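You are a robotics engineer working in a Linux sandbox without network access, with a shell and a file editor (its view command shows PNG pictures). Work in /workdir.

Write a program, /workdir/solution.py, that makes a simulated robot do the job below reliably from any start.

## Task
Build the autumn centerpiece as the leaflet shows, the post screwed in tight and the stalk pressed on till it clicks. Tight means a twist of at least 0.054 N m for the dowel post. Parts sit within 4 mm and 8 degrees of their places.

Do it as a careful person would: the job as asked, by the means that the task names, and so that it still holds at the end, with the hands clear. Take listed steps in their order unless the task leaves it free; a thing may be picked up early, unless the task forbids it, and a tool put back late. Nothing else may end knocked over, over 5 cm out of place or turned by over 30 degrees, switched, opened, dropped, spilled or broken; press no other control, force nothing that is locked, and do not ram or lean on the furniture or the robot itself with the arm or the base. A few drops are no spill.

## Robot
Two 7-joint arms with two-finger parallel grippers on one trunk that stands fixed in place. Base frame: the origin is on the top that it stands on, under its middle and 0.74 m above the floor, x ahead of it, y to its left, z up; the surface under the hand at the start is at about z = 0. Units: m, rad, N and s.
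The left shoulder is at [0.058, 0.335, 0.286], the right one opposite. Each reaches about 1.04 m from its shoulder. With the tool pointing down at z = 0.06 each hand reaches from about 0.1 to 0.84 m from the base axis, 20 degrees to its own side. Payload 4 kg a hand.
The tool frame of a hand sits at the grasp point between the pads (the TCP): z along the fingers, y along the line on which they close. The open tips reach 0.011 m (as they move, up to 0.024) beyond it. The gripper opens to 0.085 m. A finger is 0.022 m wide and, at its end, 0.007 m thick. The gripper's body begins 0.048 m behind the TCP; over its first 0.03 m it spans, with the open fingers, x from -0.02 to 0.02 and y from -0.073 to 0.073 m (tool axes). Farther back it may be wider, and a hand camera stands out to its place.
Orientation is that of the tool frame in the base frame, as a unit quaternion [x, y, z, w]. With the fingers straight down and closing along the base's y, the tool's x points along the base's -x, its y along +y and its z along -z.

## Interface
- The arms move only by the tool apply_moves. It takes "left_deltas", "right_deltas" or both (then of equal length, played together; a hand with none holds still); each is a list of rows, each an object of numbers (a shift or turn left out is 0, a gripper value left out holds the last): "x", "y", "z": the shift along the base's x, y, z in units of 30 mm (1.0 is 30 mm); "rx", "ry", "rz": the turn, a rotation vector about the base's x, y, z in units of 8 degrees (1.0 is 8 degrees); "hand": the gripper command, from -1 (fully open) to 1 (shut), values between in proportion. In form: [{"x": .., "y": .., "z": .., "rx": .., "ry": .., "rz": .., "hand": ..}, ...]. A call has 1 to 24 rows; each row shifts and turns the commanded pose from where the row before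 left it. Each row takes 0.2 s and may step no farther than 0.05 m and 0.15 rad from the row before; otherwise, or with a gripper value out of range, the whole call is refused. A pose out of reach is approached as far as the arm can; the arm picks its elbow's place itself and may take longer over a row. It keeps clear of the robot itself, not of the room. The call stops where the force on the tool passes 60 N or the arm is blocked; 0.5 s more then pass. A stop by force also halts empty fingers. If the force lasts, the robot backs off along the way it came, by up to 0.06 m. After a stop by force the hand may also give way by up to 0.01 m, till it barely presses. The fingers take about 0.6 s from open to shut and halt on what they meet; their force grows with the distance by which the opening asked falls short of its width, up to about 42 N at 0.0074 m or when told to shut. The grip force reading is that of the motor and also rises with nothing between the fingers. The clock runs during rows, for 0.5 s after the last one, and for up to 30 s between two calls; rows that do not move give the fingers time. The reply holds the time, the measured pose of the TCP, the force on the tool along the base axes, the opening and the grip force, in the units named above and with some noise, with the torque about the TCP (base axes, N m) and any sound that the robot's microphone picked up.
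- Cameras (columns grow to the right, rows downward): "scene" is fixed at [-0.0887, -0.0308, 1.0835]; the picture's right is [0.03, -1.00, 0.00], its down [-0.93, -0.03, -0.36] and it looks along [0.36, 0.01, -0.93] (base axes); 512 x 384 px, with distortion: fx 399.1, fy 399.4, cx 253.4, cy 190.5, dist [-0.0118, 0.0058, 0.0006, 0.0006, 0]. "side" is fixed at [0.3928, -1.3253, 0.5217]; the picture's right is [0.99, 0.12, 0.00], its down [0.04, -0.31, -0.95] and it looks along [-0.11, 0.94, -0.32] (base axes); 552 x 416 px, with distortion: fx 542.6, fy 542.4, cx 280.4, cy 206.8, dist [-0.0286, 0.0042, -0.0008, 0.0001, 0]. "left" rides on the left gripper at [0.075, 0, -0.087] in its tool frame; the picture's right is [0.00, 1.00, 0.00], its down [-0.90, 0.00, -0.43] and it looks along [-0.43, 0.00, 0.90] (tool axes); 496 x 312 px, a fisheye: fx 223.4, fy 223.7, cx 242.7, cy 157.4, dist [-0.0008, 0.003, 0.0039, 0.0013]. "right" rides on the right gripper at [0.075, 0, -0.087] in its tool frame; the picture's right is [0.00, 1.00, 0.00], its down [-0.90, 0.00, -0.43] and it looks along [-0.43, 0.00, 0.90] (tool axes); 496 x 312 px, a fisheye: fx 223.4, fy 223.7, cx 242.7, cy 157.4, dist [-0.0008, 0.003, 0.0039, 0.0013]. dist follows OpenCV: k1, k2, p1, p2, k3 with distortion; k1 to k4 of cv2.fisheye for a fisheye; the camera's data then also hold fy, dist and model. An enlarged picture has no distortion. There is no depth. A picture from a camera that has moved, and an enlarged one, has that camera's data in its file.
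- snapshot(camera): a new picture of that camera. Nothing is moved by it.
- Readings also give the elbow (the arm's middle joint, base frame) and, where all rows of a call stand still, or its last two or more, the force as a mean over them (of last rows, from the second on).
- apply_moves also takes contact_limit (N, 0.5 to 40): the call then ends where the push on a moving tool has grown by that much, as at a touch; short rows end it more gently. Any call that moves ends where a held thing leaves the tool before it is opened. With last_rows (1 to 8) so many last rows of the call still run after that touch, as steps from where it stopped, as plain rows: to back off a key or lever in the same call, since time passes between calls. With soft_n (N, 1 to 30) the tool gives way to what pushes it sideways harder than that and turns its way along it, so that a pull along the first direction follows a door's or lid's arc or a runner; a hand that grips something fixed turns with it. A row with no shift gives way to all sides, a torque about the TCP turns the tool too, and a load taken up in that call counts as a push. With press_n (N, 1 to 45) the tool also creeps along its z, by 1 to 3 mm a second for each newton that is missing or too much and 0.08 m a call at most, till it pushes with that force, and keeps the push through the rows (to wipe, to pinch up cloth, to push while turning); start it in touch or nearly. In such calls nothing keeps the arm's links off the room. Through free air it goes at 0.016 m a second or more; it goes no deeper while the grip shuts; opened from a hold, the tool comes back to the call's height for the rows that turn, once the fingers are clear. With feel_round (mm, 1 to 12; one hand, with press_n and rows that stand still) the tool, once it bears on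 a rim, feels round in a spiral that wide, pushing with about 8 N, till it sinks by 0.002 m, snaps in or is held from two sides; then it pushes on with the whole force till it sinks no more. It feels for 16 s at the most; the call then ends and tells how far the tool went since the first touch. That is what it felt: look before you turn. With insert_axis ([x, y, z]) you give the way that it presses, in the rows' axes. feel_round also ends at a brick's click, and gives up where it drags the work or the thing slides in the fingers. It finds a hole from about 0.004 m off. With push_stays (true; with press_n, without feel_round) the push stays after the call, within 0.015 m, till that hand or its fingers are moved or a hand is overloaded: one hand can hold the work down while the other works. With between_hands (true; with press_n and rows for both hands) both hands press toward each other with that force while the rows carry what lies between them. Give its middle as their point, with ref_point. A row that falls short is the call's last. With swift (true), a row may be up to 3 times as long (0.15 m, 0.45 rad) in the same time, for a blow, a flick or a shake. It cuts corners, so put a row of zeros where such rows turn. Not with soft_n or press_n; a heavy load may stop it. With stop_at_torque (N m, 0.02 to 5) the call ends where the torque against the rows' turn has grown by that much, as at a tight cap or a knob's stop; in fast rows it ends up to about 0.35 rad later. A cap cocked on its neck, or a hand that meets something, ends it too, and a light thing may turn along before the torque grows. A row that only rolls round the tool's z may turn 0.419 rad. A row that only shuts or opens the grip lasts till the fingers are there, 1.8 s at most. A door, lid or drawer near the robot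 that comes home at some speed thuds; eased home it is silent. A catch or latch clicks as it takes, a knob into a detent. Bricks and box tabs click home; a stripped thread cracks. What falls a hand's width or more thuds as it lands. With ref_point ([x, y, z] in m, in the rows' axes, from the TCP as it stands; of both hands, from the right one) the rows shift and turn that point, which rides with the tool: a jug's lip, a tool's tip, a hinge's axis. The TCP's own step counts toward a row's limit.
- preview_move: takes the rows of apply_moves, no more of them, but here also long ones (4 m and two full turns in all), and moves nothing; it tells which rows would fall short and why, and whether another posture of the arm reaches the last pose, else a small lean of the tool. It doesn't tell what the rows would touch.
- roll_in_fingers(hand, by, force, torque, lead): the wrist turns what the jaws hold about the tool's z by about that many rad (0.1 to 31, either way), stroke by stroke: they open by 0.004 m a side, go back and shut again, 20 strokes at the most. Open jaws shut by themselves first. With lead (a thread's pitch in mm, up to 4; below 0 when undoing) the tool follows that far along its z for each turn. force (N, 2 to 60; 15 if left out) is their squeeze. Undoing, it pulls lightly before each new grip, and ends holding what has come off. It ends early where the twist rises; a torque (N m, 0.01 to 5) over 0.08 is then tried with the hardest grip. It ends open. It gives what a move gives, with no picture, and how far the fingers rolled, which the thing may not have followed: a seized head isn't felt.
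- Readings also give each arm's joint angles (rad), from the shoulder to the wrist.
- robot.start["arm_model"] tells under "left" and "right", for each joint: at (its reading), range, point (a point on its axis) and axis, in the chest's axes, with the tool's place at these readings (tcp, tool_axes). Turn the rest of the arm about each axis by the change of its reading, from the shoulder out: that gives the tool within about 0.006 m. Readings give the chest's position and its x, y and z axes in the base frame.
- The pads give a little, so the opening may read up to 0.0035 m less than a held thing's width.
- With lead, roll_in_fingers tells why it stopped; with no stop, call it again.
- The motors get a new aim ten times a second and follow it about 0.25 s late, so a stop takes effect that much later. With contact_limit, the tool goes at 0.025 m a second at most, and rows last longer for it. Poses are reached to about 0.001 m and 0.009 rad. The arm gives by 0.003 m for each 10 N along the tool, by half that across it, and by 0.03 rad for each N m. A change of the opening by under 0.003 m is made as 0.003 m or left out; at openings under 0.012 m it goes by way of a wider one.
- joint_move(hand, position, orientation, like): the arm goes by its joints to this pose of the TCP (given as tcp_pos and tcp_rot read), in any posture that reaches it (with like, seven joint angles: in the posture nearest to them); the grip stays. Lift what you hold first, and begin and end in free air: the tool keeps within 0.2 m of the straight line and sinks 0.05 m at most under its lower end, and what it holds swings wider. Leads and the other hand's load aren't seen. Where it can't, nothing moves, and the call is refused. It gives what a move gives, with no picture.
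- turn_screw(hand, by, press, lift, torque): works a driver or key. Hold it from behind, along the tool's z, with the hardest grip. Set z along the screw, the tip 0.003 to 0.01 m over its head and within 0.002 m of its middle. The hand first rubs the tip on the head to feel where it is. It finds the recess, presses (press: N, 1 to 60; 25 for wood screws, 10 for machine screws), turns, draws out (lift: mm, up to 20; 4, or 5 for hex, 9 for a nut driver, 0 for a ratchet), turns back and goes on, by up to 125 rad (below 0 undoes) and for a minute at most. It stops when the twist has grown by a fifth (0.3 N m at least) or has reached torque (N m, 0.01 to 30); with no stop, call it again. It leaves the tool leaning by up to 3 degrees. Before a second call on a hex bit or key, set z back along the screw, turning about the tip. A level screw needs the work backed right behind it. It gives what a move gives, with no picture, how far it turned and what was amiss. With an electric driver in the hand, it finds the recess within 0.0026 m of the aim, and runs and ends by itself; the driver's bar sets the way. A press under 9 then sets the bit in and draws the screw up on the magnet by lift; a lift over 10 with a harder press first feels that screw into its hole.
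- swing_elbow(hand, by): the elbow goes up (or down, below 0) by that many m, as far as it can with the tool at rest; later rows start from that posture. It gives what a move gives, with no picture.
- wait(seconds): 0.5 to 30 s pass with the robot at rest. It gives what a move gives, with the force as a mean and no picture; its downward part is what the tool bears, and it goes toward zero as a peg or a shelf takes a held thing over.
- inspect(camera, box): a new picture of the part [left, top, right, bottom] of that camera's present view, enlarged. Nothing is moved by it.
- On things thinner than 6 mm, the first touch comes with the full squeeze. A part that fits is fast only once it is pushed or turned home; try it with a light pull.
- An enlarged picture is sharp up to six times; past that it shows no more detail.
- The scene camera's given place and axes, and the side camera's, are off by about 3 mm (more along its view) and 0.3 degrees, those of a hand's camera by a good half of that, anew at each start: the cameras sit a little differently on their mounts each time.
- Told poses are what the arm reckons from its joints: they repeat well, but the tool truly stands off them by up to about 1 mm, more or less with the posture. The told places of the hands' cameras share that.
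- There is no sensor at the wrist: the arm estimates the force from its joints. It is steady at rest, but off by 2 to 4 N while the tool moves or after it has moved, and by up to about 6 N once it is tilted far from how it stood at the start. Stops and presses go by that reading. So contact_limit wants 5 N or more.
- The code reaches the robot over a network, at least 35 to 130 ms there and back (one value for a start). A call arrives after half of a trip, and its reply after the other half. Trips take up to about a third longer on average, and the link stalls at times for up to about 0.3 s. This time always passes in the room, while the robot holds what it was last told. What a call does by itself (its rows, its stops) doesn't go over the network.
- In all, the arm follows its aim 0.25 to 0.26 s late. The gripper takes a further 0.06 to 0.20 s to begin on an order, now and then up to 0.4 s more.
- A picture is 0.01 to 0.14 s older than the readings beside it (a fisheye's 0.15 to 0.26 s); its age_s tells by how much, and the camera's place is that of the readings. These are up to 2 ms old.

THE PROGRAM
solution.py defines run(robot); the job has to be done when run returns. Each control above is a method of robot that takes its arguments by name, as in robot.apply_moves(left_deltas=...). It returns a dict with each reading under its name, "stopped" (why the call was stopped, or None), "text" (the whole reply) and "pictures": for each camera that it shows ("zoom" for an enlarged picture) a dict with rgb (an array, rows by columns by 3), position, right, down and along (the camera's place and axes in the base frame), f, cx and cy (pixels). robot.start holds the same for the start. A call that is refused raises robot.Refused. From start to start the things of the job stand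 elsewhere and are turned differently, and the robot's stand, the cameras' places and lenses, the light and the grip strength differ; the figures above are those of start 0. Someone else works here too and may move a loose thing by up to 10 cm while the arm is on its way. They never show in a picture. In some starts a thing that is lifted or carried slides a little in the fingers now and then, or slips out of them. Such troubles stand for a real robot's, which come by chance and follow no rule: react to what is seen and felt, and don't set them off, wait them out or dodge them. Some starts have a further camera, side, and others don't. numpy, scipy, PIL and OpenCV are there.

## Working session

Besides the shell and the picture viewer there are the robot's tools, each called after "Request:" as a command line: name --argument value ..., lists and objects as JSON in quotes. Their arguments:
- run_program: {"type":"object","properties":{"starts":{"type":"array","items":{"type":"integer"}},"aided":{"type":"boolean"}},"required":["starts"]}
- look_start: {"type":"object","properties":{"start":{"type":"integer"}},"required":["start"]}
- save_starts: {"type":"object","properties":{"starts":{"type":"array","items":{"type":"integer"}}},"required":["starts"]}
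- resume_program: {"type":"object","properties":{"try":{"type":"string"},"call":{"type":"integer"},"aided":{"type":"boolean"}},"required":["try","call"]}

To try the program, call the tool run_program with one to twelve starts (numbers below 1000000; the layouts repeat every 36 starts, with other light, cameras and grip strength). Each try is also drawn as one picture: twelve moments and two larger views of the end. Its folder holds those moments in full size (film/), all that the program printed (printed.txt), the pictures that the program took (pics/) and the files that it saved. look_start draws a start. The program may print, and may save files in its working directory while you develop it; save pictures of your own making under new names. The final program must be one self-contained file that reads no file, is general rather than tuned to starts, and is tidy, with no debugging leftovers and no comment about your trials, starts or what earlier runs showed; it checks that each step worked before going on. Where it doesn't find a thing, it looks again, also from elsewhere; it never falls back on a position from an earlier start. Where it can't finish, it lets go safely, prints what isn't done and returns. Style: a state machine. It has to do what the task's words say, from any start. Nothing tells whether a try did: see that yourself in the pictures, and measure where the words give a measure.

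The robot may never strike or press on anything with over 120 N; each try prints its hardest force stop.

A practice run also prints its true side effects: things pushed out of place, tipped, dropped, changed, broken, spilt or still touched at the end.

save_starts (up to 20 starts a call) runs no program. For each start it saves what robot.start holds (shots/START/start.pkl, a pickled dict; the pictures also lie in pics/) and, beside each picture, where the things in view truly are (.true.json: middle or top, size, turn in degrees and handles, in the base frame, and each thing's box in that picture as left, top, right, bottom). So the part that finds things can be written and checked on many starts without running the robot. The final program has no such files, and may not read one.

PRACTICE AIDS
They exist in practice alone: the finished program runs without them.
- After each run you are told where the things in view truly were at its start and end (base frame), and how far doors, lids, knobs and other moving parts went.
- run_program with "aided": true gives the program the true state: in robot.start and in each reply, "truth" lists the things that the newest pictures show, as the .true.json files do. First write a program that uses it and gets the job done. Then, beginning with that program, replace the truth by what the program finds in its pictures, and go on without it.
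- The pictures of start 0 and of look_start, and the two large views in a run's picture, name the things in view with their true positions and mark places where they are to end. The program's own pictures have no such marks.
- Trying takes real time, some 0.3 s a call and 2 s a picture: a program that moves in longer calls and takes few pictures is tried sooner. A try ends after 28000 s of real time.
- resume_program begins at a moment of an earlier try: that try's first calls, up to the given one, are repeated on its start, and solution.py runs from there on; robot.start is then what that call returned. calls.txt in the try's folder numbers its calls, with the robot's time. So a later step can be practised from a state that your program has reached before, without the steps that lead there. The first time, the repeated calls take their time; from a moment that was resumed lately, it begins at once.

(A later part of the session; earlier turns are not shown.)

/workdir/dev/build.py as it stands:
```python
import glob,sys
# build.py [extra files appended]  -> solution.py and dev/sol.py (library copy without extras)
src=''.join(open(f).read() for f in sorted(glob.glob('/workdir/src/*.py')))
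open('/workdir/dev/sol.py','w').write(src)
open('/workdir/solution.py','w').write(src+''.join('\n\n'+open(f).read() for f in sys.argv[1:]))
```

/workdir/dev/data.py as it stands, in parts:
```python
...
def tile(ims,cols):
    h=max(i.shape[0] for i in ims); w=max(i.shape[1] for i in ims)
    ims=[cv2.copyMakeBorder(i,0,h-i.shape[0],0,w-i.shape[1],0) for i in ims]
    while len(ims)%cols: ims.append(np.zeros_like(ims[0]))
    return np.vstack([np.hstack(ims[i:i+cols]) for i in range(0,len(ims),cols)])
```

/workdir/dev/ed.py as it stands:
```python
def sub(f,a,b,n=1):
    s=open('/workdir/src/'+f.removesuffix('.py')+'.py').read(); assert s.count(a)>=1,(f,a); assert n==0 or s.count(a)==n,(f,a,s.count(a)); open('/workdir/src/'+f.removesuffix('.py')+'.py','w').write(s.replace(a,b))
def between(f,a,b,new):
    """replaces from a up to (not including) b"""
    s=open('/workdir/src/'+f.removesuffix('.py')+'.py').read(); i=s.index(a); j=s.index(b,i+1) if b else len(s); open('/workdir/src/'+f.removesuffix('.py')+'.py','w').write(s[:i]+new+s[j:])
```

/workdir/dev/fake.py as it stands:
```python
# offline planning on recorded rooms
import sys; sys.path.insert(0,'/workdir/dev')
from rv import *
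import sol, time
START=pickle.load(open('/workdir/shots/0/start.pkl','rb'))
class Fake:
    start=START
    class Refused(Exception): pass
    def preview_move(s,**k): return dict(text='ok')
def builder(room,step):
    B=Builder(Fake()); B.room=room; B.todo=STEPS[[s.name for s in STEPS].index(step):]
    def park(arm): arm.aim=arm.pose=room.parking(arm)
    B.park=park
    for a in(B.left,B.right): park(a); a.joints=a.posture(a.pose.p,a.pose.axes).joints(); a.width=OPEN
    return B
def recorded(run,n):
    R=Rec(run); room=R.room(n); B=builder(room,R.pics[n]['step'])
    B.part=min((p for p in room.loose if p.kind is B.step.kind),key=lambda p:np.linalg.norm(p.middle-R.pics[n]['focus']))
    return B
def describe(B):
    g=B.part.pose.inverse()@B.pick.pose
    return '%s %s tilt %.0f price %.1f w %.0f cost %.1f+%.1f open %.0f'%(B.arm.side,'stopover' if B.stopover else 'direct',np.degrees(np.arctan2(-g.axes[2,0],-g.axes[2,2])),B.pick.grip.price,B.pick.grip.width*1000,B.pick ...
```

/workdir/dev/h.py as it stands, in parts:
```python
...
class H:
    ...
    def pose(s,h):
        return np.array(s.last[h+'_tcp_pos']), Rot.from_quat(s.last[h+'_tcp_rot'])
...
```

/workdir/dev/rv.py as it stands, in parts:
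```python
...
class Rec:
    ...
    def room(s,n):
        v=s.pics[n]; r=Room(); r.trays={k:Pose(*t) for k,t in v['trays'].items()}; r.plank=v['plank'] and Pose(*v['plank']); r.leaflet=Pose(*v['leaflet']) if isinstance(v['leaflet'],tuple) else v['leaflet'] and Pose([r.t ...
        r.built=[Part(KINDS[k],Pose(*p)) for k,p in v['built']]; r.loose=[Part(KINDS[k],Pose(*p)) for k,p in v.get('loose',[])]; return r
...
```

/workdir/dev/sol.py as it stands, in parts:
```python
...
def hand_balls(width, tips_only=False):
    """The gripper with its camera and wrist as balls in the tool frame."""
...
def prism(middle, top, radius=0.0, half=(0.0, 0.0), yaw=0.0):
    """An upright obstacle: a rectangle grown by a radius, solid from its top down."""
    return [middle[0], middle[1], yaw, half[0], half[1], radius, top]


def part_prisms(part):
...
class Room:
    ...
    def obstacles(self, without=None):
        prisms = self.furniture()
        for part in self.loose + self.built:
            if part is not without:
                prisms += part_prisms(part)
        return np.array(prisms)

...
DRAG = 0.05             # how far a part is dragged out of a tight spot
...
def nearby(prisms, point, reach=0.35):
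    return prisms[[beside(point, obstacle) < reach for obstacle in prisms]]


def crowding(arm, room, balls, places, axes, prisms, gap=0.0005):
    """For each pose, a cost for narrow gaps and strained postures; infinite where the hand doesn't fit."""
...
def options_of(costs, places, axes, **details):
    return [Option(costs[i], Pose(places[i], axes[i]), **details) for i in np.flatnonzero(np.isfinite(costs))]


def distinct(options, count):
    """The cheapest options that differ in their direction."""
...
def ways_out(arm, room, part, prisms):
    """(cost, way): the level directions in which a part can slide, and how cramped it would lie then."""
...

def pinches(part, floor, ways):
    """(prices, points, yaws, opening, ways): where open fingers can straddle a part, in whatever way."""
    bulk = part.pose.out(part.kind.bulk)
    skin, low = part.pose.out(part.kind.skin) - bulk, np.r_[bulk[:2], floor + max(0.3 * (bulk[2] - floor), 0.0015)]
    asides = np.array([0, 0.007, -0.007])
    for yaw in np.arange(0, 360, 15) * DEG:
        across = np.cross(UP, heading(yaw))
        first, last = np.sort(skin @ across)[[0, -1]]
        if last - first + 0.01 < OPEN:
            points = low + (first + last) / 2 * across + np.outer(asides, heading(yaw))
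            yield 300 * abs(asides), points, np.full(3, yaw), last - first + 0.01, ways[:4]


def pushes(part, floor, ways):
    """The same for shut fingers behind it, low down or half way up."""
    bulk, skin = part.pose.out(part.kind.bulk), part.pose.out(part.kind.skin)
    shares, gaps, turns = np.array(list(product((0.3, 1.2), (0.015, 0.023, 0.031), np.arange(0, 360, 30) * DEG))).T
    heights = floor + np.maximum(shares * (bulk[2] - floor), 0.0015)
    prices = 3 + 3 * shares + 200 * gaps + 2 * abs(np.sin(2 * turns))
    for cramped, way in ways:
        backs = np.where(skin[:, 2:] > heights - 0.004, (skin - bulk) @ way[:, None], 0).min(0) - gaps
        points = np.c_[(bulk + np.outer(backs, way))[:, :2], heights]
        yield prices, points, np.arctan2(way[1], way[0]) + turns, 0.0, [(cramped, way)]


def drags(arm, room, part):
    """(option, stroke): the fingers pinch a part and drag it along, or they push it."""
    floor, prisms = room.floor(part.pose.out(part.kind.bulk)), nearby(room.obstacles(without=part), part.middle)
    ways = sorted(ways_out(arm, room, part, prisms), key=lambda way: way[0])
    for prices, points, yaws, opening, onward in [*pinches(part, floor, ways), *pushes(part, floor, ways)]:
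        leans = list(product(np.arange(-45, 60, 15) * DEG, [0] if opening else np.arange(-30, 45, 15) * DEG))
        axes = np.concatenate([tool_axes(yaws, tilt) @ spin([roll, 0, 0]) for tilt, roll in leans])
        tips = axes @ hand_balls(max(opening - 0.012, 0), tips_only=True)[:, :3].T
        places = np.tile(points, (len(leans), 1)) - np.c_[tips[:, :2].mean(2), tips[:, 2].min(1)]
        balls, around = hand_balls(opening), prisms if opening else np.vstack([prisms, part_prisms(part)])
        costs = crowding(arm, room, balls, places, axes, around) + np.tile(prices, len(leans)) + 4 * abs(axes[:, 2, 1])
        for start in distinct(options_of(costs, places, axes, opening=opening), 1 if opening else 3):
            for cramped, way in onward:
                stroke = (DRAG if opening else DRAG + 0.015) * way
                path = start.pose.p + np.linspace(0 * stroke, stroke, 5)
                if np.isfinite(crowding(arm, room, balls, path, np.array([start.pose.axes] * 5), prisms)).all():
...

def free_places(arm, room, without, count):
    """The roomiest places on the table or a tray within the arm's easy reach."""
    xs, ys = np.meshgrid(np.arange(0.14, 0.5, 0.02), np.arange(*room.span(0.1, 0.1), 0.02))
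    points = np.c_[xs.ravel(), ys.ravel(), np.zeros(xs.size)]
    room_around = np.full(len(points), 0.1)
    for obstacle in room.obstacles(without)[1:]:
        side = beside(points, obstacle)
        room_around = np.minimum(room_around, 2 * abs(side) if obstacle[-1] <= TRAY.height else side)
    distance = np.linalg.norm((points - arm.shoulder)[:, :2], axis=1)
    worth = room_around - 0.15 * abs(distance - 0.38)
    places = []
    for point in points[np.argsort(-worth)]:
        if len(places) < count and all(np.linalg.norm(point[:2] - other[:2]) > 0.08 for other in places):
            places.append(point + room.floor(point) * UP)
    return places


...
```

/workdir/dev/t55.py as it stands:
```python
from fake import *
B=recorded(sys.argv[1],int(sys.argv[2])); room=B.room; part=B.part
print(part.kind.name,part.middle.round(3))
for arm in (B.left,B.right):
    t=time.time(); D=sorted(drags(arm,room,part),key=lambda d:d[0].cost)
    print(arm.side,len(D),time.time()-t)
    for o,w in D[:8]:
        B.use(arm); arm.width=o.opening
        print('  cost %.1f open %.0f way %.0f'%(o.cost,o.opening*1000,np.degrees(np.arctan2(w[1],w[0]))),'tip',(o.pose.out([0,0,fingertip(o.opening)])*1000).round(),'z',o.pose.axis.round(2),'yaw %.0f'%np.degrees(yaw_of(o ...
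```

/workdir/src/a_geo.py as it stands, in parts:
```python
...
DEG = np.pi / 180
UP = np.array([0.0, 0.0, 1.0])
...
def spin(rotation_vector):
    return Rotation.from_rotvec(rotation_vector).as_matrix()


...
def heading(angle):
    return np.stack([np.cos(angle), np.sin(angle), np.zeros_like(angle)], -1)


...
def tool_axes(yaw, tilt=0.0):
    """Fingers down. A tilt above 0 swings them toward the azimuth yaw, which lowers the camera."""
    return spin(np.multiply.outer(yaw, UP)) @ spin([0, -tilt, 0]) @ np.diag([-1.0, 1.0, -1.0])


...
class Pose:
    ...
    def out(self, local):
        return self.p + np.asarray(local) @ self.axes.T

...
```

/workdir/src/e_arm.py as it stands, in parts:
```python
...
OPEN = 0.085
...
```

```bash
cd /workdir; cat src/e_arm.py
```

```text
# ---------------------------------------------------------------- the arms

OPEN = 0.085
TOUCH, PUSH, FIRM = 8, 13, 18      # N: what ends a move that should be free, and one that seats a part
UPPER_ARM, FOREARM, WRIST = 0.4208, 0.3144, 0.3095


def camera_pose(data):
    axes = np.array([data['right'], data['down'], data['along']]).T
    return Pose(data['position'], Rotation.from_matrix(axes).as_matrix())


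def rows_between(start, poses):
    rows = []
    for pose in poses:
        step = np.r_[(pose.p - start.p) / 0.03, rotvec(pose.axes @ start.axes.T) / (8 * DEG)]
        rows.append(dict(zip(('x', 'y', 'z', 'rx', 'ry', 'rz'), map(float, step))))
        start = pose
    return rows


def straight(start, end, step=0.045):
    count = max(np.linalg.norm(end.p - start.p) / step,
                np.linalg.norm(rotvec(end.axes @ start.axes.T)) / 0.14, 1)
    count = int(np.ceil(count))
    return [start.toward(end, (i + 1) / count) for i in range(count)]


def off_mast(points):
    """Level distance from the mast that carries the scene camera."""
    return np.hypot(points[..., 0] - 0.014 + 0.25 * points[..., 2], points[..., 1])


class Posture:
    """An arm with its elbow up, at one pose or many.

    Its values: the wrist's azimuth, elevation and distance from the shoulder, and the wrist's roll, bend and twist.
    """

    def __init__(self, arm, values):
        self.arm, self.values = arm, values
        self.azimuth, self.elevation, self.distance, self.roll, self.bend, self.twist = values.T

    @classmethod
    def of(cls, arm, places, axes):
        x, y, z = (places - WRIST * axes[..., 2] - arm.shoulder).T
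        wrist = [np.arctan2(y, x), np.arctan2(z, np.hypot(x, y)), np.sqrt(x * x + y * y + z * z)]
        hand = cls(arm, np.array(2 * wrist).T).forearm().swapaxes(-1, -2) @ axes
        turn = np.arctan2(hand[..., 2, 1], -hand[..., 2, 0])
        return cls(arm, np.array(wrist + [np.arctan2(hand[..., 1, 2], hand[..., 0, 2]),
                                          np.arccos(np.clip(hand[..., 2, 2], -1, 1)), wrap(np.pi + arm.sign * turn)]).T)

    def angle_of(self, link, other):
        """Between a link of the arm and the line from the shoulder to the wrist."""
        return np.arccos(np.clip((link ** 2 + self.distance ** 2 - other ** 2) / (2 * link * self.distance), -1, 1))

    def forearm(self):
        pitch = np.pi / 2 - self.elevation + self.angle_of(FOREARM, UPPER_ARM)
        return Rotation.from_euler('ZY', np.array([self.azimuth, pitch]).T).as_matrix()

    def point(self, distance, elevation):
        direction = heading(self.azimuth).T * np.cos(elevation) + np.multiply.outer(UP, np.sin(elevation))
        return self.arm.shoulder + (distance * direction).T

    def elbow(self):
        return self.point(UPPER_ARM, self.elevation + self.angle_of(UPPER_ARM, FOREARM))

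    def tool(self):
        hand = np.array([self.roll, self.bend, self.arm.sign * (self.twist - np.pi)]).T
        axes = self.forearm() @ Rotation.from_euler('ZYZ', hand).as_matrix()
        return self.point(self.distance, self.elevation) + WRIST * axes[..., 2], axes

    def joints(self):
        upper, lower = self.angle_of(UPPER_ARM, FOREARM), self.angle_of(FOREARM, UPPER_ARM)
        return np.array([-self.arm.sign * self.azimuth, np.pi / 2 - self.elevation - upper, 0.0, upper + lower,
                         self.arm.sign * self.roll, self.bend, self.twist])

    def margin(self, room):
        """How far it is from a joint's limit, the shelf, the camera's mast and the idle arm; 1 is at ease."""
        elbow, wrist, (place, axes) = self.elbow(), self.point(self.distance, self.elevation), self.tool()
        limb = np.concatenate([np.linspace(place - 0.045 * axes[..., 2], wrist, 5), [(2 * wrist + elbow) / 3]])
        gaps = [off_mast(limb).min(0) - 0.082, off_mast(elbow) - 0.115]
        gaps += [np.linalg.norm((limb - pole)[..., :2], axis=-1).min(0) - 0.12
                 for pole in (self.arm.other.shoulder, room.parking(self.arm.other).p)]
        outermost = np.maximum(elbow[..., 1], wrist[..., 1])
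        return np.min([(self.distance - 0.262) / 0.04, (0.715 - self.distance) / 0.04,
                       (self.distance * np.cos(self.elevation) - 0.1) / 0.05, (2.6 - abs(self.azimuth)) / 0.2,
                       (2.4 - abs(self.roll)) / 0.4, (1.98 - self.bend) / 0.15, (self.bend - 0.25) / 0.2,
                       (2.87 - abs(self.twist)) / 0.25, (room.shelf_y - 0.04 - outermost) / 0.04,
                       np.min(gaps, 0) / 0.04], axis=0)

    def strain(self, room):
        """A cost that grows toward those limits, and is infinite a little beyond them."""
        margin = np.maximum(self.margin(room), -0.2)
        return np.where(margin > -0.2, np.exp(-2 * margin) + 2 * np.exp(-10 * margin), np.inf)


class Arm:
    """One arm: its readings, the pose last asked of it, and what it holds."""

    def __init__(self, robot, side):
        self.robot, self.side = robot, side
        self.sign = 1 if side == 'left' else -1
        self.shoulder = np.array([0.059, 0.335 * self.sign, 0.286])
        self.other = None
        self.load = None             # the held part, with its pose in the tool frame
        self.cast = 0.0              # of its camera's colours
        self.clicks = 0
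        self.blocked = False         # whether it has failed to follow a route
        self.balked = False          # whether its last preview met a joint's end
        self.read(robot.start)
        self.aim = self.pose
        self.lens = robot.start['pictures'][side]
        self.mount = self.pose.inverse() @ camera_pose(self.lens)

    def read(self, reply):
        def reading(name):
            return np.array(reply[f'{self.side}_{name}'], float)
        self.pose = Pose(reading('tcp_pos'), Rotation.from_quat(reading('tcp_rot')).as_matrix())
        self.joints, self.elbow, self.width = reading('joint angles'), reading('elbow'), float(reading('grip_width'))

    def call(self, control, **arguments):
        """Runs a control. After a stop, or a control that moves by itself, the aim is where the tool is."""
        reply = getattr(self.robot, control)(**arguments)
        self.read(reply)
        self.other.read(reply)
        self.clicks += any(line.startswith('heard') and ('snap' in line or 'click' in line)
                           for line in reply['text'].splitlines())
        if reply['stopped'] or control != 'apply_moves':
            self.aim = self.pose
        return reply

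    def play(self, poses, opening=None, **options):
        """Runs through the poses, one a row. Returns the last reply."""
        rows = rows_between(self.aim, poses)
        if opening is not None:
            rows[0]['hand'] = float(np.clip(1 - 2 * opening / OPEN, -1, 1))
        for first in range(0, len(rows), 24):
            self.aim = poses[min(first + 24, len(poses)) - 1]
            reply = self.call('apply_moves', **{f'{self.side}_deltas': rows[first:first + 24]}, **options)
            if reply['stopped']:
                break
        return reply

    def slide(self, target, step=0.045, **options):
        return self.play(straight(self.aim, target, step) + [target], **options)

    def set_fingers(self, opening):
        row = {'hand': float(np.clip(1 - 2 * opening / OPEN, -1, 1))}
        return self.call('apply_moves', **{f'{self.side}_deltas': [row]})

    def picture(self, box, focus):
        data = self.robot.inspect(camera=self.side, box=[int(edge) for edge in box])['pictures']['zoom']
        tool = Pose(self.pose.p, camera_pose(data).axes @ self.mount.axes.T)
        return Picture(data, tool @ self.mount, tool, self.width, focus, self.load and self.held(), self.cast)

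    def pixels(self, points):
        """Where points of the tool frame show in the fisheye picture."""
        seen = self.mount.into(points)
        angle = np.arctan2(np.linalg.norm(seen[..., :2], axis=-1, keepdims=True), seen[..., 2:])
        return [self.lens['cx'], self.lens['cy']] + self.lens['f'] * angle * unit(seen[..., :2])

    def would_see(self, pose, points):
        """Whether the camera sees the points past the fingers and their load, with the tool at a pose."""
        points, eye = pose.into(points), self.mount.p
        pixels = self.pixels(points)
        within = ((pixels > 15) & (pixels < np.array(self.lens['rgb'].shape[1::-1]) - 15)).all(-1)
        return within & ~behind_fingers(eye, points, self.width) & ~self.load.covers(eye, points)

    def look(self, point, reach):
        """An enlarged picture of what lies within reach of a point."""
        point_in_hand = self.pose.into(point)
        half = np.clip(self.lens['f'] * np.arctan(reach / np.linalg.norm(point_in_hand - self.mount.p)), 42, 150)
        middle = np.clip(self.pixels(point_in_hand), half, np.array(self.lens['rgb'].shape[1::-1]) - half)
        return self.picture(np.r_[middle - half, middle + half], point)

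    def look_wide(self):
        """Two enlarged pictures of the table beyond the fingers."""
        camera = self.pose @ self.mount
        sight = camera.axes @ [0, -0.3, 1]
        focus = camera.p + sight * (0.03 - camera.p[2]) / sight[2]
        x, y = self.lens['cx'], self.lens['cy']
        return [self.picture([left, y - 147, left + 170, y + 23], focus) for left in (x - 155, x - 15)]

    def calibrate(self):
        """Finds where the camera truly sits from where it sees the finger pads."""
        pictures = []
        for opening in (0.03, 0.06):
            self.set_fingers(opening)
            pictures.append(self.look(self.pose.out([0, 0, 0.003]), opening / 2 + 0.016))
        found = fit(lambda now, picture: pad_edges(picture.tool.shifted(now.p), picture.opening), (), Pose([0, 0, 0]),
                    self.pose.p, freedom((1.8, 1.3, 2.2), axes=self.pose.axes), pictures, effort=3)
        if found.support > 0.6:
            self.mount = self.mount.shifted(-found.pose.p @ self.pose.axes)
        self.set_fingers(OPEN)

    def held(self):
        """The held part as it stands in the room."""
        return Part(self.load.kind, self.pose @ self.load.pose)

    def balls(self):
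        hand = hand_balls(min(max(self.width, 0), OPEN))
        return hand if self.load is None else np.vstack([hand, part_balls(self.load)])

    def posture(self, places, axes):
        return Posture.of(self, places, axes)

    def margins(self, poses, room):
        places, axes = np.array([pose.p for pose in poses]), np.array([pose.axes for pose in poses])
        return self.posture(places, axes).margin(room)

    def route(self, start, end, room):
        """The direct sweep, or one with the arm drawn in where that keeps it much more at ease."""
        def ease(poses):
            return self.margins(poses, room).min()
        direct = self.sweep(start, end, room, np.inf)
        if not room.trays or ease(direct) > -0.3:
            return direct
        drawn_in = max((self.sweep(start, end, room, reach) for reach in (0.44, 0.5, 0.56)), key=ease)
        return drawn_in if ease(drawn_in) > ease(direct) + 0.3 else direct

    def sweep(self, start, end, room, reach):
        """Straight up, across by the joints within a reach of the shoulder and above everything, and straight down."""
        first, last = (self.posture(pose.p, pose.axes).values for pose in
                       (self.clear_of(room, start), self.clear_of(room, end)))
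        if start is self.aim:
            first[5] = self.joints[6] + wrap(first[5] - self.joints[6])
        corners, values = np.array([first, first, last, last]), []
        corners[1:3, 2] = np.minimum(corners[1:3, 2], reach)
        for one, other in zip(corners, corners[1:]):
            count = np.ceil(np.linalg.norm((other - one) / [0.07, 0.09, 0.035, 0.1, 0.1, 0.12]))
            values += list(np.linspace(one, other, int(count), endpoint=False))
        places, axes = Posture(self, np.array(values + [last])).tool()
        needed = places[:, 2] + room.rise(self.balls(), places, axes, 0.022)
        needed = ndimage.maximum_filter1d(needed, 5, mode='nearest')
        hill = np.minimum(np.maximum.accumulate(needed), np.maximum.accumulate(needed[::-1])[::-1])
        places[:, 2] = np.maximum(places[:, 2], hill)
        across = [Pose(*pair) for pair in zip(places, axes)]
        stops = [start, across[0], *across, across[-1], end, end]
        return [pose for pair in zip(stops, stops[1:]) for pose in straight(*pair)]

    def reaches(self, room, *ends):
        """Whether the arm can go from where it is to these poses, one after the other."""
        poses = [pose for pair in zip((self.aim, *ends), ends) for pose in self.route(*pair, room)]
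        margin = self.margins(poses, room)
        if margin.min() < min(-0.3, margin[0] - 0.1):
            return False
        picks = sorted(set(np.linspace(len(poses) - 1, 0, 24).round().astype(int)))
        rows = rows_between(self.aim, [poses[i] for i in picks])
        try:
            text = self.robot.preview_move(**{f'{self.side}_deltas': rows})['text']
        except self.robot.Refused:
            return False
        self.balked = 'at its end' in text
        return 'fall short' not in text

    def travel(self, end, room, opening=None):
        """Follows a route in short legs, and keeps the elbow up between them."""
        if np.linalg.norm(self.aim.p - self.pose.p) > 0.003:
            self.aim = self.pose
        poses = self.route(self.aim, end, room)
        for leg in np.array_split(poses, (len(poses) + 13) // 14):
            if np.linalg.norm(self.elbow - self.posture(self.pose.p, self.pose.axes).elbow()) > 0.055:
                self.call('swing_elbow', hand=self.side, by=0.2)
            self.expect_at(leg[-1], self.play([*leg, leg[-1]], opening))

    def tangled(self):
        """Whether the arm has got far from the posture that its routes count on."""
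        return self.blocked or abs(self.joints - self.posture(self.pose.p, self.pose.axes).joints()).max() > 1.3

    def unwind(self, pose):
        """Goes to a high pose by the joints, out of whatever posture the arm has got into."""
        self.blocked = self.balked = False
        self.slide(self.pose.raised(max(pose.p[2] - self.pose.p[2], 0)))
        self.call('joint_move', hand=self.side, position=pose.p.tolist(),
                  orientation=Rotation.from_matrix(pose.axes).as_quat().tolist(),
                  like=self.posture(pose.p, pose.axes).joints().tolist())

    def go(self, end, step=0.02, **options):
        """A straight move that must get there."""
        self.expect_at(end, self.slide(end, step, **options))

    def dock(self, target, gap, tip=(0, 0, 0)):
        """Comes to a gap above the target. Returns the aim that makes up for the arm's miss at a point of the tool."""
        self.go(target.raised(gap), contact_limit=TOUCH)
        return target.shifted(target.raised(gap).out(tip) - self.pose.out(tip))

    def clear_of(self, room, pose, margin=0.015):
        """The pose, raised as far as needed for the hand and its load to be above everything."""
        return pose.raised(max(room.rise(self.balls(), pose.p[None], pose.axes[None], margin)[0], 0))

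    def expect_at(self, pose, reply):
        if reply['stopped']:
            raise Trouble(f"the {self.side} arm was stopped on its way: {reply['stopped']}")
        off = self.pose.gap_to(pose)
        if off > 0.008:
            self.aim, self.blocked = self.pose, True
            raise Trouble(f'the {self.side} arm fell short by {off:.3f} m')
```

```bash
cd /workdir; cat src/d1_room.py; cat src/b_kit.py
```

```text
# ---------------------------------------------------------------- room for the hand

def fingertip(width):
    """How far the fingertips reach beyond the TCP at an opening."""
    return (24.3 - 57.15 * (1 - np.cos(np.arcsin((width / MM / 2 - 5) / 57.15)))) * MM


def bar(start, end, radius):
    """Balls (x, y, z, radius) along a line."""
    count = int(np.linalg.norm(np.subtract(end, start)) / max(radius, 7)) + 2
    return np.c_[np.linspace(start, end, count), np.full(count, radius)]


@lru_cache(64)
def hand_balls(width, tips_only=False):
    """The gripper with its camera and wrist as balls in the tool frame."""
    y, z = width / MM / 2, fingertip(width) / MM
    knuckle = (55 + 0.18 * y, -63 - 0.56 * y)
    half = [bar((-11, y, z), (11, y, z), 0), bar((-11, y + 7, z), (11, y + 7, z), 0)]
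    if tips_only:
        return np.vstack(half + [tip * [1, -1, 1, 1] for tip in half]) * MM
    for x in (-11, 0, 11):
        half += [bar((x, y, z), (x, y, z - 38), 0), bar((x, y + 12.5, z - 6), (x, y + 12.5, z - 40), 0),
                 bar((x * 0.64, y + 7, z - 43), (x * 0.64, y + 25, z - 50), 7),
                 bar((x * 0.64, y + 25, z - 50), (x * 0.64, *knuckle), 7),
                 bar((x * 1.23, y + 7, z - 43), (x * 1.23, 12.7, -77), 6)]
    half += [bar((0, *knuckle), (0, 30, -90), 12)]
    across = [(0, -60, 8, 12), (0, -78, 22, 20), (-10, -98, 14, 20), (10, -98, 14, 20),   # palm
              (-48, -88, 12, 5), (-37, -88, 12, 5), (-48, -101, 12, 5), (-48, -114, 12, 5),
              (68, -95, 18, 4), (77, -91, 18, 4), (85, -88, 18, 4), (90, -96, 18, 4),     # camera
              (94, -104, 18, 4), (72, -106, 18, 6), (60, -113, 12, 4), (49, -118, 12, 4), (40, -124, 12, 4),
              (47, -152, 36, 10), (67, -152, 36, 10)]
    half += [bar((x, 0, z), (x, reach, z), radius) for x, z, reach, radius in across]
    rim = [(32 * np.cos(a), 32 * np.sin(a), -108, 6) for a in np.linspace(0, np.pi, 13)]
    half = np.vstack(half + [rim])
    wrist = bar((0, 0, -140), (0, 0, -310), 42)
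    return np.vstack([half, half[half[:, 1] > 0] * [1, -1, 1, 1], wrist]) * MM


def part_balls(part):
    """A part as balls, in the frame that its pose is given in."""
    kind = part.kind
    if kind.flat:
        reach = kind.radius - kind.width / 4
        local = [(x, y, kind.height / 2, 0.006) for x in np.linspace(-reach, reach, 5)
                 for y in (-kind.width / 2, kind.width / 2)]
    else:
        heights = np.linspace(0, kind.height, 8)
        local = [(0, 0, z, kind.radius_at(z)) for z in heights]
    local = np.array(local)
    return np.c_[part.pose.out(local[:, :3]), local[:, 3]]


def prism(middle, top, radius=0.0, half=(0.0, 0.0), yaw=0.0):
    """An upright obstacle: a rectangle grown by a radius, solid from its top down."""
    return [middle[0], middle[1], yaw, half[0], half[1], radius, top]


def part_prisms(part):
    kind, pose = part.kind, part.pose
    lean = np.hypot(*pose.axis[:2])
    if kind.flat:
        along = pose.axes[:, 0]
        return [prism(pose.p, part.middle[2] + kind.height / 2 + lean * kind.radius, kind.width / 2,
                      (kind.radius - kind.width / 2, 0), np.arctan2(along[1], along[0]))]
    if lean < 0.1:
        z, r, _ = kind.profile.T
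        z = z if pose.axis[2] > 0 else kind.height - z
        foot = part.middle[2] - kind.height / 2
        return [prism(part.middle, foot + z[r >= share * kind.radius].max() + gap, share * kind.radius)
                for share, gap in ((1.0, 0.004), (0.7, 0.002), (0.3, 0.0))]
    edges = np.linspace(0, kind.height, 5)
    prisms = []
    for low, high in zip(edges, edges[1:]):
        radius = kind.radius_at(np.linspace(low, high, 9)).max()
        middle, flat = pose.out([0, 0, (low + high) / 2]), radius * abs(pose.axis[2])
        top = middle[2] + radius * lean + (high - low) / 2 * abs(pose.axis[2])
        prisms.append(prism(middle, top, flat, ((high - low) / 2 * lean, radius - flat),
                            np.arctan2(pose.axis[1], pose.axis[0])))
    return prisms


def placed_balls(balls, places, axes):
    """Balls of the tool frame at many poses: (pose, ball, 3) and their radii."""
    return places[:, None] + np.einsum('nij,kj->nki', axes, balls[:, :3]), balls[:, 3]


def beside(points, obstacle):
    """Level distance of points from a prism's side."""
    x, y, yaw, half_x, half_y, radius, _ = obstacle
    dx, dy = points[..., 0] - x, points[..., 1] - y
    along = abs(dx * np.cos(yaw) + dy * np.sin(yaw)) - half_x
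    across = abs(dy * np.cos(yaw) - dx * np.sin(yaw)) - half_y
    inside = np.minimum(np.maximum(along, across), 0)
    return np.hypot(np.maximum(along, 0), np.maximum(across, 0)) + inside - radius


def clearances(points, radii, prisms):
    """(pose, prism): the gap between the balls of each pose and each prism."""
    gaps = np.full((len(points), len(prisms)), 0.05)
    lowest = (points[..., 2] - radii).min(0)
    for i, obstacle in enumerate(prisms):
        low = lowest < obstacle[-1] + 0.03
        if low.any():
            side, above = beside(points[:, low], obstacle), points[:, low, 2] - obstacle[-1]
            gap = np.hypot(np.maximum(side, 0), np.maximum(above, 0)) + np.minimum(np.maximum(side, above), 0)
            gaps[:, i] = np.minimum((gap - radii[low]).min(1), 0.05)
    return gaps


# What the trays carry, from their middles.
TRAY_BLOCKS = {
    'left': [(95, 0, POST_BLOCK), (95, 72, CANDLE_BLOCK), (-3, 72, PEG_BLOCK), (-95, 72, PEG_BLOCK),
             (-5, -39, RISER)],
    'right': [(95, -50, CANDLE_BLOCK), (92, 45, PEG_BLOCK), (-98, 0, PEG_BLOCK), (-98, -75, PEG_BLOCK),
              (-3, 59, RISER)]}
LEAFLET_SLOPE = 1.8
SHEET = (Pose([0, 0, 0], spin([0, -np.arctan(LEAFLET_SLOPE), 0]) @ spin(-np.pi / 2 * UP))
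         @ Pose([0, LEAFLET.width / 2, 0]))


@dataclass
class Room:
    """What the hands have to keep clear of."""
    trays: dict = field(default_factory=dict)     # side: pose of its middle
    plank: Pose = None
    leaflet: Pose = None                          # of the middle of its front edge
    loose: list = field(default_factory=list)
    built: list = field(default_factory=list)
    mirages: list = field(default_factory=list)   # sightings that a closer look did not bear out
    sought: list = field(default_factory=list)    # a kind for each search in vain; fainter sightings count then

    @property
    def shelf_y(self):
        """Of the edge of the shelf on the left wall."""
        return self.trays['left'].p[1] + 0.31

    def span(self, right, left):
        """The range of y that reaches so far beyond the middles of the two trays."""
        return self.trays['right'].p[1] - right, self.trays['left'].p[1] + left

    def parking(self, arm):
        """Where an idle hand waits: out on its own side, high above the table."""
        return Pose([0.33, self.trays[arm.side].p[1] + 0.15 * arm.sign, 0.27], tool_axes(arm.sign * 90 * DEG))

    def boards(self):
        return [Part(TRAY, tray) for tray in self.trays.values()] + [Part(PLANK, self.plank)] * (self.plank is not None)

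    def blocks(self):
        return [Part(kind, tray @ Pose([x * MM, y * MM, TRAY.height]))
                for side, tray in self.trays.items() for x, y, kind in TRAY_BLOCKS[side]]

    def furniture(self):
        prisms = [prism((0, 0), 0, 5.0), prism((0, 0), 0.09, 0.055), prism((0.04, 0), 0.11, 0, (0.04, 0.033)),
                  prism((0.059, 0.335), 0.28, 0.05), prism((0.059, -0.335), 0.28, 0.05)]
        for part in self.boards() + self.blocks():
            half = part.kind.outline.max(0)
            corner = half[1] - part.kind.outline[0, 1]
            top = part.pose.p[2] + part.kind.height
            prisms.append(prism(part.pose.p, top, corner, half - corner, yaw_of(part.pose.axes)))
        if 'left' in self.trays:
            x, y, _ = self.trays['left'].p
            prisms.append(prism((x + 0.09, y + 0.265), 0.115, 0.04, (0.132, 0.082)))      # basket
            prisms.append(prism((x + 0.48, 0), 1.0, 0, (0.1, 2.0)))                        # wall
        if self.leaflet is not None:
            steps = np.array([0, 4, 9, 17, 27, 40, 55, 73, 93, 116, 145]) * MM
            prisms += [prism(self.leaflet.out([0.1 + front, 0, 0]), 0.003 + LEAFLET_SLOPE * back, 0,
                             (0.1, LEAFLET.radius + 0.002), yaw_of(self.leaflet.axes))
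                       for front, back in zip(steps, steps[1:])]
        return prisms

    def obstacles(self, without=None):
        prisms = self.furniture()
        for part in self.loose + self.built:
            if part is not without:
                prisms += part_prisms(part)
        return np.array(prisms)

    def floor(self, points):
        """The height of the table, tray, riser or plank at one point or many."""
        heights = [part.kind.height * (abs(part.pose.into(points)[..., :2]) < part.kind.outline.max(0)).all(-1)
                   for part in self.boards()]
        heights += [riser.p[2] * (np.linalg.norm((points - riser.p)[..., :2], axis=-1) < 0.015)
                    for riser in self.risers()]
        return np.max(heights, axis=0)

    def gap_under(self, part):
        """How far a part floats over the floor, or sinks into it. The boards' edges aren't known exactly."""
        points = part.pose.out(part.kind.skin)
        floors = np.array([self.floor(points + nudge) for nudge in 0.004 * heading(np.arange(4) * np.pi / 2)])
        return max((points[:, 2] - floors.max(0)).min(), (floors.min(0) - points[:, 2]).max(), 0.0)

    def risers(self):
        """The poses in which a leaf lies on a tray's riser."""
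        return [block.pose @ Pose(RISER.height * UP, spin(np.pi / 2 * UP))
                for block in self.blocks() if block.kind is RISER]

    def sockets(self, kind):
        """The poses in which a long part stands in a tray's block, or the post loose in the plank."""
        block_kind = {POST: POST_BLOCK, CANDLE: CANDLE_BLOCK}.get(kind)
        poses = [block.pose for block in self.blocks() if block.kind is block_kind]
        return poses + [self.plank @ Pose(np.r_[HOLES['post'][:2], 24] * MM)] * (kind is POST)

    def hidden(self, eye, point):
        """Whether tall furniture stands between the eye and a point, or over it."""
        line = np.linspace(point, eye, 40)
        return any(((beside(line, obstacle) < 0) & (line[:, 2] < obstacle[-1])).any()
                   for obstacle in self.furniture() if obstacle[-1] > PLANK.height + 0.002)

    def blockers(self, kind, point):
        """What may hide a part of a kind at a point; a loose part at the very point is taken for the same thing."""
        loose = [part for part in self.loose if np.linalg.norm(part.pose.out(part.kind.bulk) - point) > 0.022]
        return [part for part in self.blocks() + [Part(PLANK, self.plank)] + self.built + loose
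                if part.kind is not kind and np.linalg.norm(part.middle - point) < part.kind.size + kind.size + 0.06]

    def in_view(self, part, picture):
        """The share of a part that a picture should show."""
        eye, body = picture.camera.p, part.pose.out(part.kind.body)
        shown = picture.shows(body)
        for other in self.blockers(part.kind, part.pose.out(part.kind.bulk)):
            shown &= ~other.covers(eye, body)
        return shown.mean() * (not self.hidden(eye, part.middle))

    def move_plank(self, pose):
        """The plank has shifted, and with it what is built on it."""
        pose = Pose([*pose.p[:2], 0], spin(yaw_of(pose.axes) * UP))
        for part in self.built:
            part.pose = pose @ self.plank.inverse() @ part.pose
        self.plank = pose

    def rise(self, balls, places, axes, margin):
        """For each pose, how far the balls must rise (or may sink, below 0) to pass over everything by a margin."""
        points, radii = placed_balls(balls, places, axes)
        rise = np.full(len(points), -1.0)
        for obstacle in self.obstacles():
            if obstacle[-1] < 0.27:
                near = beside(points, obstacle) < radii + margin
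                rise = np.maximum(rise, np.where(near, obstacle[-1] + margin + radii - points[..., 2], -1).max(1))
        return rise


# ---------------------------------------------------------------- the kit

@dataclass(eq=False)
class Kind:
    """A sort of thing. Its frame has the origin at its foot and z along its axis."""
    name: str
    colours: tuple               # none where it looks like the table
    profile: np.ndarray          # (height, radius, raggedness) from foot to top
    rims: np.ndarray             # of its holes: (x, y, z, radius)
    outline: np.ndarray = None   # (x, y) round a flat thing, counterclockwise
    width: float = 0.0           # between the pads
    grip_at: float = 0.0         # height of the grip
    grip_depth: float = 0.0      # of that point behind the fingertips
    tilts: tuple = ()            # of the hand against the axis, best first
    enters: float = 0.0          # how deep it sits in its hole
    rests: tuple = ()            # the leans of its axis at which it may come to rest
    peg: float = 0.0             # the length of a peg of another colour at its foot

    @property
    def flat(self):
        return self.outline is not None

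    @property
    def height(self):
        return self.profile[-1, 0]

    @property
    def radius(self):
        return self.profile[:, 1].max()

    @property
    def size(self):
        """The radius of a ball round it."""
        return np.hypot(self.profile[:, 0] - self.height / 2, self.profile[:, 1]).max()

    @cached_property
    def bulk(self):
        """The middle of its volume."""
        heights = np.linspace(0, self.height, 50)
        return np.average(heights, weights=self.radius_at(heights) ** 2) * UP

    @cached_property
    def body(self):
        """Points spread through its volume."""
        random = np.random.default_rng(0)
        if self.flat:
            return np.c_[self.outline * random.uniform(0.4, 0.85, (len(self.outline), 1)),
                         np.full(len(self.outline), self.height)]
        points = random.uniform([-self.radius, -self.radius, 0], [self.radius, self.radius, self.height], (600, 3))
        return points[np.hypot(points[:, 0], points[:, 1]) < 0.85 * self.radius_at(points[:, 2])]

    @cached_property
    def skin(self):
        """The points of its surface that it may rest on."""
        if self.flat:
            return np.vstack([np.c_[self.outline, np.zeros(len(self.outline))], [0, 0, 0]])
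        return np.vstack([z * UP + r * heading(np.arange(16) * np.pi / 8) for z, r, _ in self.profile])

    def radius_at(self, heights):
        return np.interp(heights, self.profile[:, 0], self.profile[:, 1], left=0, right=0)

    def depth_under(self, lean):
        """How far it reaches below the middle of its volume when its axis leans so."""
        z, r, _ = self.profile.T
        return ((self.bulk[2] - z) * np.cos(lean) + r * np.sin(lean)).max()


def make_kind(name, colours, profile, rims=(), outline=None, grip=(0, 0, 0), tilts=(), enters=0, rests=(0, 90), peg=0):
    profile = np.array([(*row, 0.2)[:3] for row in profile]) * MM
    return Kind(name, tuple(colours.split()), profile, np.reshape(rims, (-1, 4)) * MM,
                None if outline is None else np.array(outline) * MM, *np.array(grip) * MM,
                tuple(np.multiply(tilts, DEG)), enters * MM, tuple(np.multiply(rests, DEG)), peg * MM)


def pumpkin(name, colours, radius, height, tilts):
    shape = [(0, 0.42), (0.02, 0.58), (0.08, 0.74), (0.18, 0.88), (0.33, 0.97), (0.5, 1.0)]
    shape += [(1 - z, r) for z, r in shape[-2::-1]]
    return make_kind(name, colours, [(z * height, r * radius * 0.98, 0.022 * radius) for z, r in shape],
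                     [(0, 0, z, r) for z, r in ((0, 6.5), (1, 5.5), (height - 1, 5.5), (height, 6.5))],
                     grip=(2 * radius, height / 2, 8), tilts=tilts, rests=(0, 28, 75))


def leaf(name, colours, length, width):
    share = np.linspace(0, 1, 57)[:-1]
    lobes = np.sin(np.pi * share) ** 0.78 * (0.845 + 0.155 * abs(np.sin(7 * np.pi * share)))
    edge = np.c_[(length + 1.6) * (0.5 - share), (width + 1.6) / 2 * lobes]
    return make_kind(name, colours, [(0, length / 2), (5, length / 2)], [(0, 0, 0, 5.35), (0, 0, 5, 5.35)],
                     np.vstack([edge, -edge]), (width, 2.5, 4), (-24, -22, 34, 38, 44), rests=(0,))


def dahlia(colour):
    profile = [(0, 2.4), (0.6, 3), (38, 3), (42, 5, 1), (44.5, 14.5, 2), (47, 18, 2), (53.5, 15.8, 1.5),
               (57.7, 10.8, 1.2), (60.3, 4.5, 1.2), (62, 0.5, 1.2)]
    return make_kind(f'{colour} dahlia', colour, profile, grip=(41, 50, 8), tilts=ANY_TILT, enters=16,
                     rests=(0, 70, 180), peg=38)


def board(name, colour, length, width, height, corner, rims=()):
    angles = np.linspace(0, np.pi / 2, 6)
    quarter = np.c_[length / 2 - corner + corner * np.cos(angles), width / 2 - corner + corner * np.sin(angles)]
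    half = np.vstack([quarter, quarter[::-1] * [-1, 1]])
    return make_kind(name, colour, [(0, length / 2, 0.5), (height, length / 2, 0.5)], rims, np.vstack([half, -half]),
                     (width, 0, 0))


ANY_TILT = (20, 30, 10, 40, 0, 46, -15, -30, -40, -46, 55, -55, -65, 65, -75, -90)
POST = make_kind('post', '', [(0, 2.4), (0.6, 3), (10, 3), (10.01, 5), (137, 5, 0.35), (138, 4.2)],
                 grip=(10, 124, 14), tilts=(0,), enters=10, peg=10)
LARGE_LEAF, SMALL_LEAF = leaf('large leaf', 'green', 92, 48), leaf('small leaf', 'coral red', 78, 40)
ORANGE = pumpkin('orange pumpkin', 'orange', 29, 42, (-24, 32, 38, -20, 44))
LILAC = pumpkin('lilac pumpkin', 'lilac', 24, 35, (20, 30, 10, 40, 0, -10, -20, -30, 46, -40))
CREAM = pumpkin('cream pumpkin', 'cream paper', 19, 28, ANY_TILT)
STALK = make_kind('stalk', 'olive', [(0, 10.3), (21, 7), (30.5, 7.5)], [(0, 0, 0, 6)],
                  grip=(15, 20, 8), tilts=(-75, -60, -90, -45, -30, 30, 45, 60, 75, 90, 10, -105), enters=11,
                  rests=(0, 97, 180))
CONE = make_kind('cone', 'scales', [(0, 3.4), (0.6, 4), (17, 4), (17.01, 6, 1), (20, 11, 1), (24, 17, 1),
                                    (31, 20.3, 1), (41, 20.3, 1), (48, 18, 1), (55, 14.7, 1), (64, 8.3, 1),
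                                    (68, 3.5, 1), (69, 1, 1)],
                 grip=(42.5, 32, 8), tilts=(30, 20, 40, 46, 55, 65, 10, 0) + ANY_TILT[6:], enters=17,
                 rests=(0, 104, 65), peg=17)
HOLDER = make_kind('holder', 'brass glare', [(0, 11.4), (0.6, 12), (10, 12), (10.01, 17), (14, 17), (14.01, 14.5),
                                             (28, 14.5), (32, 17)], [(0, 0, 32, 12.3), (0, 0, 31, 11.3)],
                   grip=(34, 24, 8), tilts=ANY_TILT, enters=10, rests=(0, 90, 180))
RED, YELLOW, PINK = DAHLIAS = dahlia('red'), dahlia('yellow'), dahlia('pink')
CANDLE = make_kind('candle', 'orange', [(0, 9.8), (0.7, 10.5), (98, 10.5), (108, 4), (108.01, 0.6), (116, 0.6)],
                   grip=(21, 78, 10), tilts=ANY_TILT, enters=18)

# The plank's y points to its back. Each hole: x, y, radius at the mouth.
HOLES = {'post': (0, 15, 4.25), 'cone left': (-72, 32, 5.3), 'cone right': (72, 32, 5.3),
         'holder left': (-127.5, 0, 13.3), 'holder right': (127.5, 0, 13.3),
         'dahlia left': (-60, -40, 4.3), 'dahlia middle': (0, -46.5, 4.3), 'dahlia right': (60, -40, 4.3)}
PLANK = board('plank', 'walnut', 320, 130, 31, 22,
              [(0, 15, 31, 7.5)] + [(x, y, 31 - d, r - d) for x, y, r in HOLES.values() for d in (0, 1)])
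TRAY = board('tray', 'pale', 280, 220, 9, 12)
LEAFLET = board('leaflet', 'paper cream', 420, 297, 0.5, 1)
POST_BLOCK, CANDLE_BLOCK, PEG_BLOCK, RISER = (board('block', 'pale', side, side, height, 1)
                                              for side, height in ((28, 22), (36, 19), (26, 17), (26, 9)))


@dataclass(eq=False)
class Part:
    kind: Kind
    pose: Pose

    @property
    def middle(self):
        return self.pose.out([0, 0, self.kind.height / 2])

    def covers(self, eye, points):
        """Whether it stands between the eye and these points."""
        kind, ends = self.kind, self.pose.into(points)
        sight = unit(self.pose.into(eye) - ends)
        if kind.flat:
            crossing = ends + sight * (kind.height - ends[:, 2:]) / np.maximum(sight[:, 2:], 1e-3)
            xs, ys = kind.outline[:len(kind.outline) // 2 + 1][::-1].T
            within = abs(crossing[:, 1]) < np.interp(crossing[:, 0], xs, ys, left=0, right=0)
            return within & (ends[:, 2] < kind.height - 0.0005)
        nearest = ((kind.height / 2 * UP - ends) * sight).sum(1, keepdims=True)
        steps = np.maximum(nearest + np.linspace(-kind.size, kind.size, 40), 0.001)
        line = ends[:, None] + steps[..., None] * sight[:, None]
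        radii = kind.radius_at(line[..., 2])
        return ((radii > 0) & (np.hypot(line[..., 0], line[..., 1]) < 1.06 * radii)).any(1)
```

```bash
cd /workdir/dev; cat ed.py; cat > /tmp/e1.py <<'EOF'
from ed import *
between('f_plan','def pinches(part, floor, ways):','def free_places(','''def pinches(part, floor, ways):
    """Open fingers that straddle a part, in whatever way."""
    bulk = part.pose.out(part.kind.bulk)
    skin, low = part.pose.out(part.kind.skin) - bulk, np.r_[bulk[:2], floor + max(0.3 * (bulk[2] - floor), 0.0015)]
    asides = np.array([0, 0.007, -0.007])
    for yaw in np.arange(0, 360, 15) * DEG:
        across = np.cross(UP, heading(yaw))
        first, last = np.sort(skin @ across)[[0, -1]]
        if last - first + 0.01 < OPEN:
            points = low + (first + last) / 2 * across + np.outer(asides, heading(yaw))
            yield Touches(300 * abs(asides), points, np.full(3, yaw), ways[:4], opening=last - first + 0.01)


def pushes(part, floor, ways):
    """Shut fingers behind a part, low down or half way up."""
    bulk, skin = part.pose.out(part.kind.bulk), part.pose.out(part.kind.skin)
    shares, gaps, turns = np.array(list(product((0.3, 1.2), (0.015, 0.023, 0.031), np.arange(0, 360, 30) * DEG))).T
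    heights = floor + np.maximum(shares * (bulk[2] - floor), 0.0015)
    prices = 3 + 3 * shares + 200 * gaps + 2 * abs(np.sin(2 * turns))
    for cramped, way in ways:
        backs = np.where(skin[:, 2:] > heights - 0.004, (skin - bulk) @ way[:, None], 0).min(0) - gaps
        points = np.c_[(bulk + np.outer(backs, way))[:, :2], heights]
        yield Touches(prices, points, np.arctan2(way[1], way[0]) + turns, [(cramped, way)])


def presses(part, floor, ways):
    """Shut fingers that bear on a low part from above."""
    top, yaws = max(prism[-1] for prism in part_prisms(part)), np.arange(0, 360, 15) * DEG
    if top - floor < 0.03:
        points = np.tile(np.r_[part.pose.out(part.kind.bulk)[:2], top + 0.002], (len(yaws), 1))
        yield Touches(np.full(len(yaws), 14.0), points, yaws, ways[:4], drop=0.008)


def drags(arm, room, part):
    """(option, stroke): the fingers drag a part along, or they push it."""
    floor, prisms = room.floor(part.pose.out(part.kind.bulk)), nearby(room.obstacles(without=part), part.middle)
    ways = sorted(ways_out(arm, room, part, prisms), key=lambda way: way[0])
    for touches in [each for manner in (pinches, pushes, presses) for each in manner(part, floor, ways)]:
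        opening = touches.opening
        leans = list(product(np.arange(-45, 60, 15) * DEG, [0] if opening else np.arange(-30, 45, 15) * DEG))
        axes = np.concatenate([tool_axes(touches.yaws, tilt) @ spin([roll, 0, 0]) for tilt, roll in leans])
        tips = axes @ hand_balls(max(opening - 0.012, 0), tips_only=True)[:, :3].T
        middles = tips[np.arange(len(tips)), :2, tips[:, 2].argmin(1)] if touches.drop else tips[:, :2].mean(2)
        places = np.tile(touches.points, (len(leans), 1)) - np.c_[middles, tips[:, 2].min(1)]
        balls, around = hand_balls(opening), prisms if opening else np.vstack([prisms, part_prisms(part)])
        costs = crowding(arm, room, balls, places, axes, around) + np.tile(touches.prices, len(leans))
        starts = options_of(costs + 4 * abs(axes[:, 2, 1]), places, axes, opening=opening, drop=touches.drop)
        for start in distinct(starts, 1 if opening else 3):
            for cramped, way in touches.ways:
                stroke = (DRAG if opening else DRAG + 0.015) * way
                path = start.pose.p + np.linspace(0 * stroke, stroke, 5)
                if np.isfinite(crowding(arm, room, balls, path, np.array([start.pose.axes] * 5), prisms)).all():
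                    yield replace(start, cost=start.cost + cramped), stroke


''')
sub('f_plan','''@dataclass
class Plan:''','''@dataclass
class Touches:
    """Points and yaws at which the fingertips may be set to slide a part, each with its price."""
    prices: np.ndarray
    points: np.ndarray
    yaws: np.ndarray
    ways: list             # (cost, direction) in which it may slide from there
    opening: float = 0.0
    drop: float = 0.0      # how far they may have to sink to bear on it


@dataclass
class Plan:''')
EOF
python3 /tmp/e1.py; cd ..; python3 dev/build.py; cd dev; python3 t55.py 037_start63 31; grep -n "def tool_axes" -A8 ../src/a_geo.py
```

```text
def sub(f,a,b,n=1):
    s=open('/workdir/src/'+f.removesuffix('.py')+'.py').read(); assert s.count(a)>=1,(f,a); assert n==0 or s.count(a)==n,(f,a,s.count(a)); open('/workdir/src/'+f.removesuffix('.py')+'.py','w').write(s.replace(a,b))
def between(f,a,b,new):
    """replaces from a up to (not including) b"""
    s=open('/workdir/src/'+f.removesuffix('.py')+'.py').read(); i=s.index(a); j=s.index(b,i+1) if b else len(s); open('/workdir/src/'+f.removesuffix('.py')+'.py','w').write(s[:i]+new+s[j:])
post [0.5  0.14 0.  ]
left 0 11.615006923675537
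right 0 6.878865957260132
51:def tool_axes(yaw, tilt=0.0):
52-    """Fingers down. A tilt above 0 swings them toward the azimuth yaw, which lowers the camera."""
53-    return spin(np.multiply.outer(yaw, UP)) @ spin([0, -tilt, 0]) @ np.diag([-1.0, 1.0, -1.0])
54-
55-
56-def yaw_of(axes):
57-    return np.arctan2(-axes[..., 0, 1], axes[..., 1, 1])
58-
59-Traceback (most recent call last):
  File "/tmp/e1.py", line 1, in <module>
    from ed import *
ModuleNotFoundError: No module named 'ed'
```

```bash
cd /workdir/dev; PYTHONPATH=. python3 /tmp/e1.py; cd ..; python3 dev/build.py; cd dev; python3 t55.py 037_start63 31
```

```text
post [0.5  0.14 0.  ]
left 6 11.583885669708252
  cost 39.4 open 0 way -120 tip [488. 133.  12.] z [ 0.  0. -1.] yaw 15 True
  cost 40.2 open 0 way -120 tip [489. 145.  14.] z [ 0.07  0.25 -0.97] yaw -15 True
  cost 41.0 open 0 way -120 tip [500. 145.  21.] z [ 0.46  0.57 -0.68] yaw -139 True
  cost 41.5 open 0 way 180 tip [488. 133.  12.] z [ 0.  0. -1.] yaw 15 True
  cost 42.2 open 0 way 180 tip [489. 145.  14.] z [ 0.07  0.25 -0.97] yaw -15 True
  cost 43.0 open 0 way 180 tip [500. 145.  21.] z [ 0.46  0.57 -0.68] yaw -139 True
right 6 6.290799379348755
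  cost 43.9 open 0 way -120 tip [487. 136.  12.] z [ 0.  0. -1.] yaw -0 True
  cost 44.6 open 0 way -120 tip [489. 141.  12.] z [ 0.  0. -1.] yaw -30 True
  cost 46.2 open 0 way -120 tip [506. 136.  20.] z [ 0.71 -0.   -0.71] yaw 180 True
  cost 48.2 open 0 way 180 tip [487. 136.  12.] z [ 0.  0. -1.] yaw -0 True
  cost 49.0 open 0 way 180 tip [489. 141.  12.] z [ 0.  0. -1.] yaw -30 True
  cost 50.5 open 0 way 180 tip [506. 136.  20.] z [ 0.71 -0.   -0.71] yaw 180 True
```

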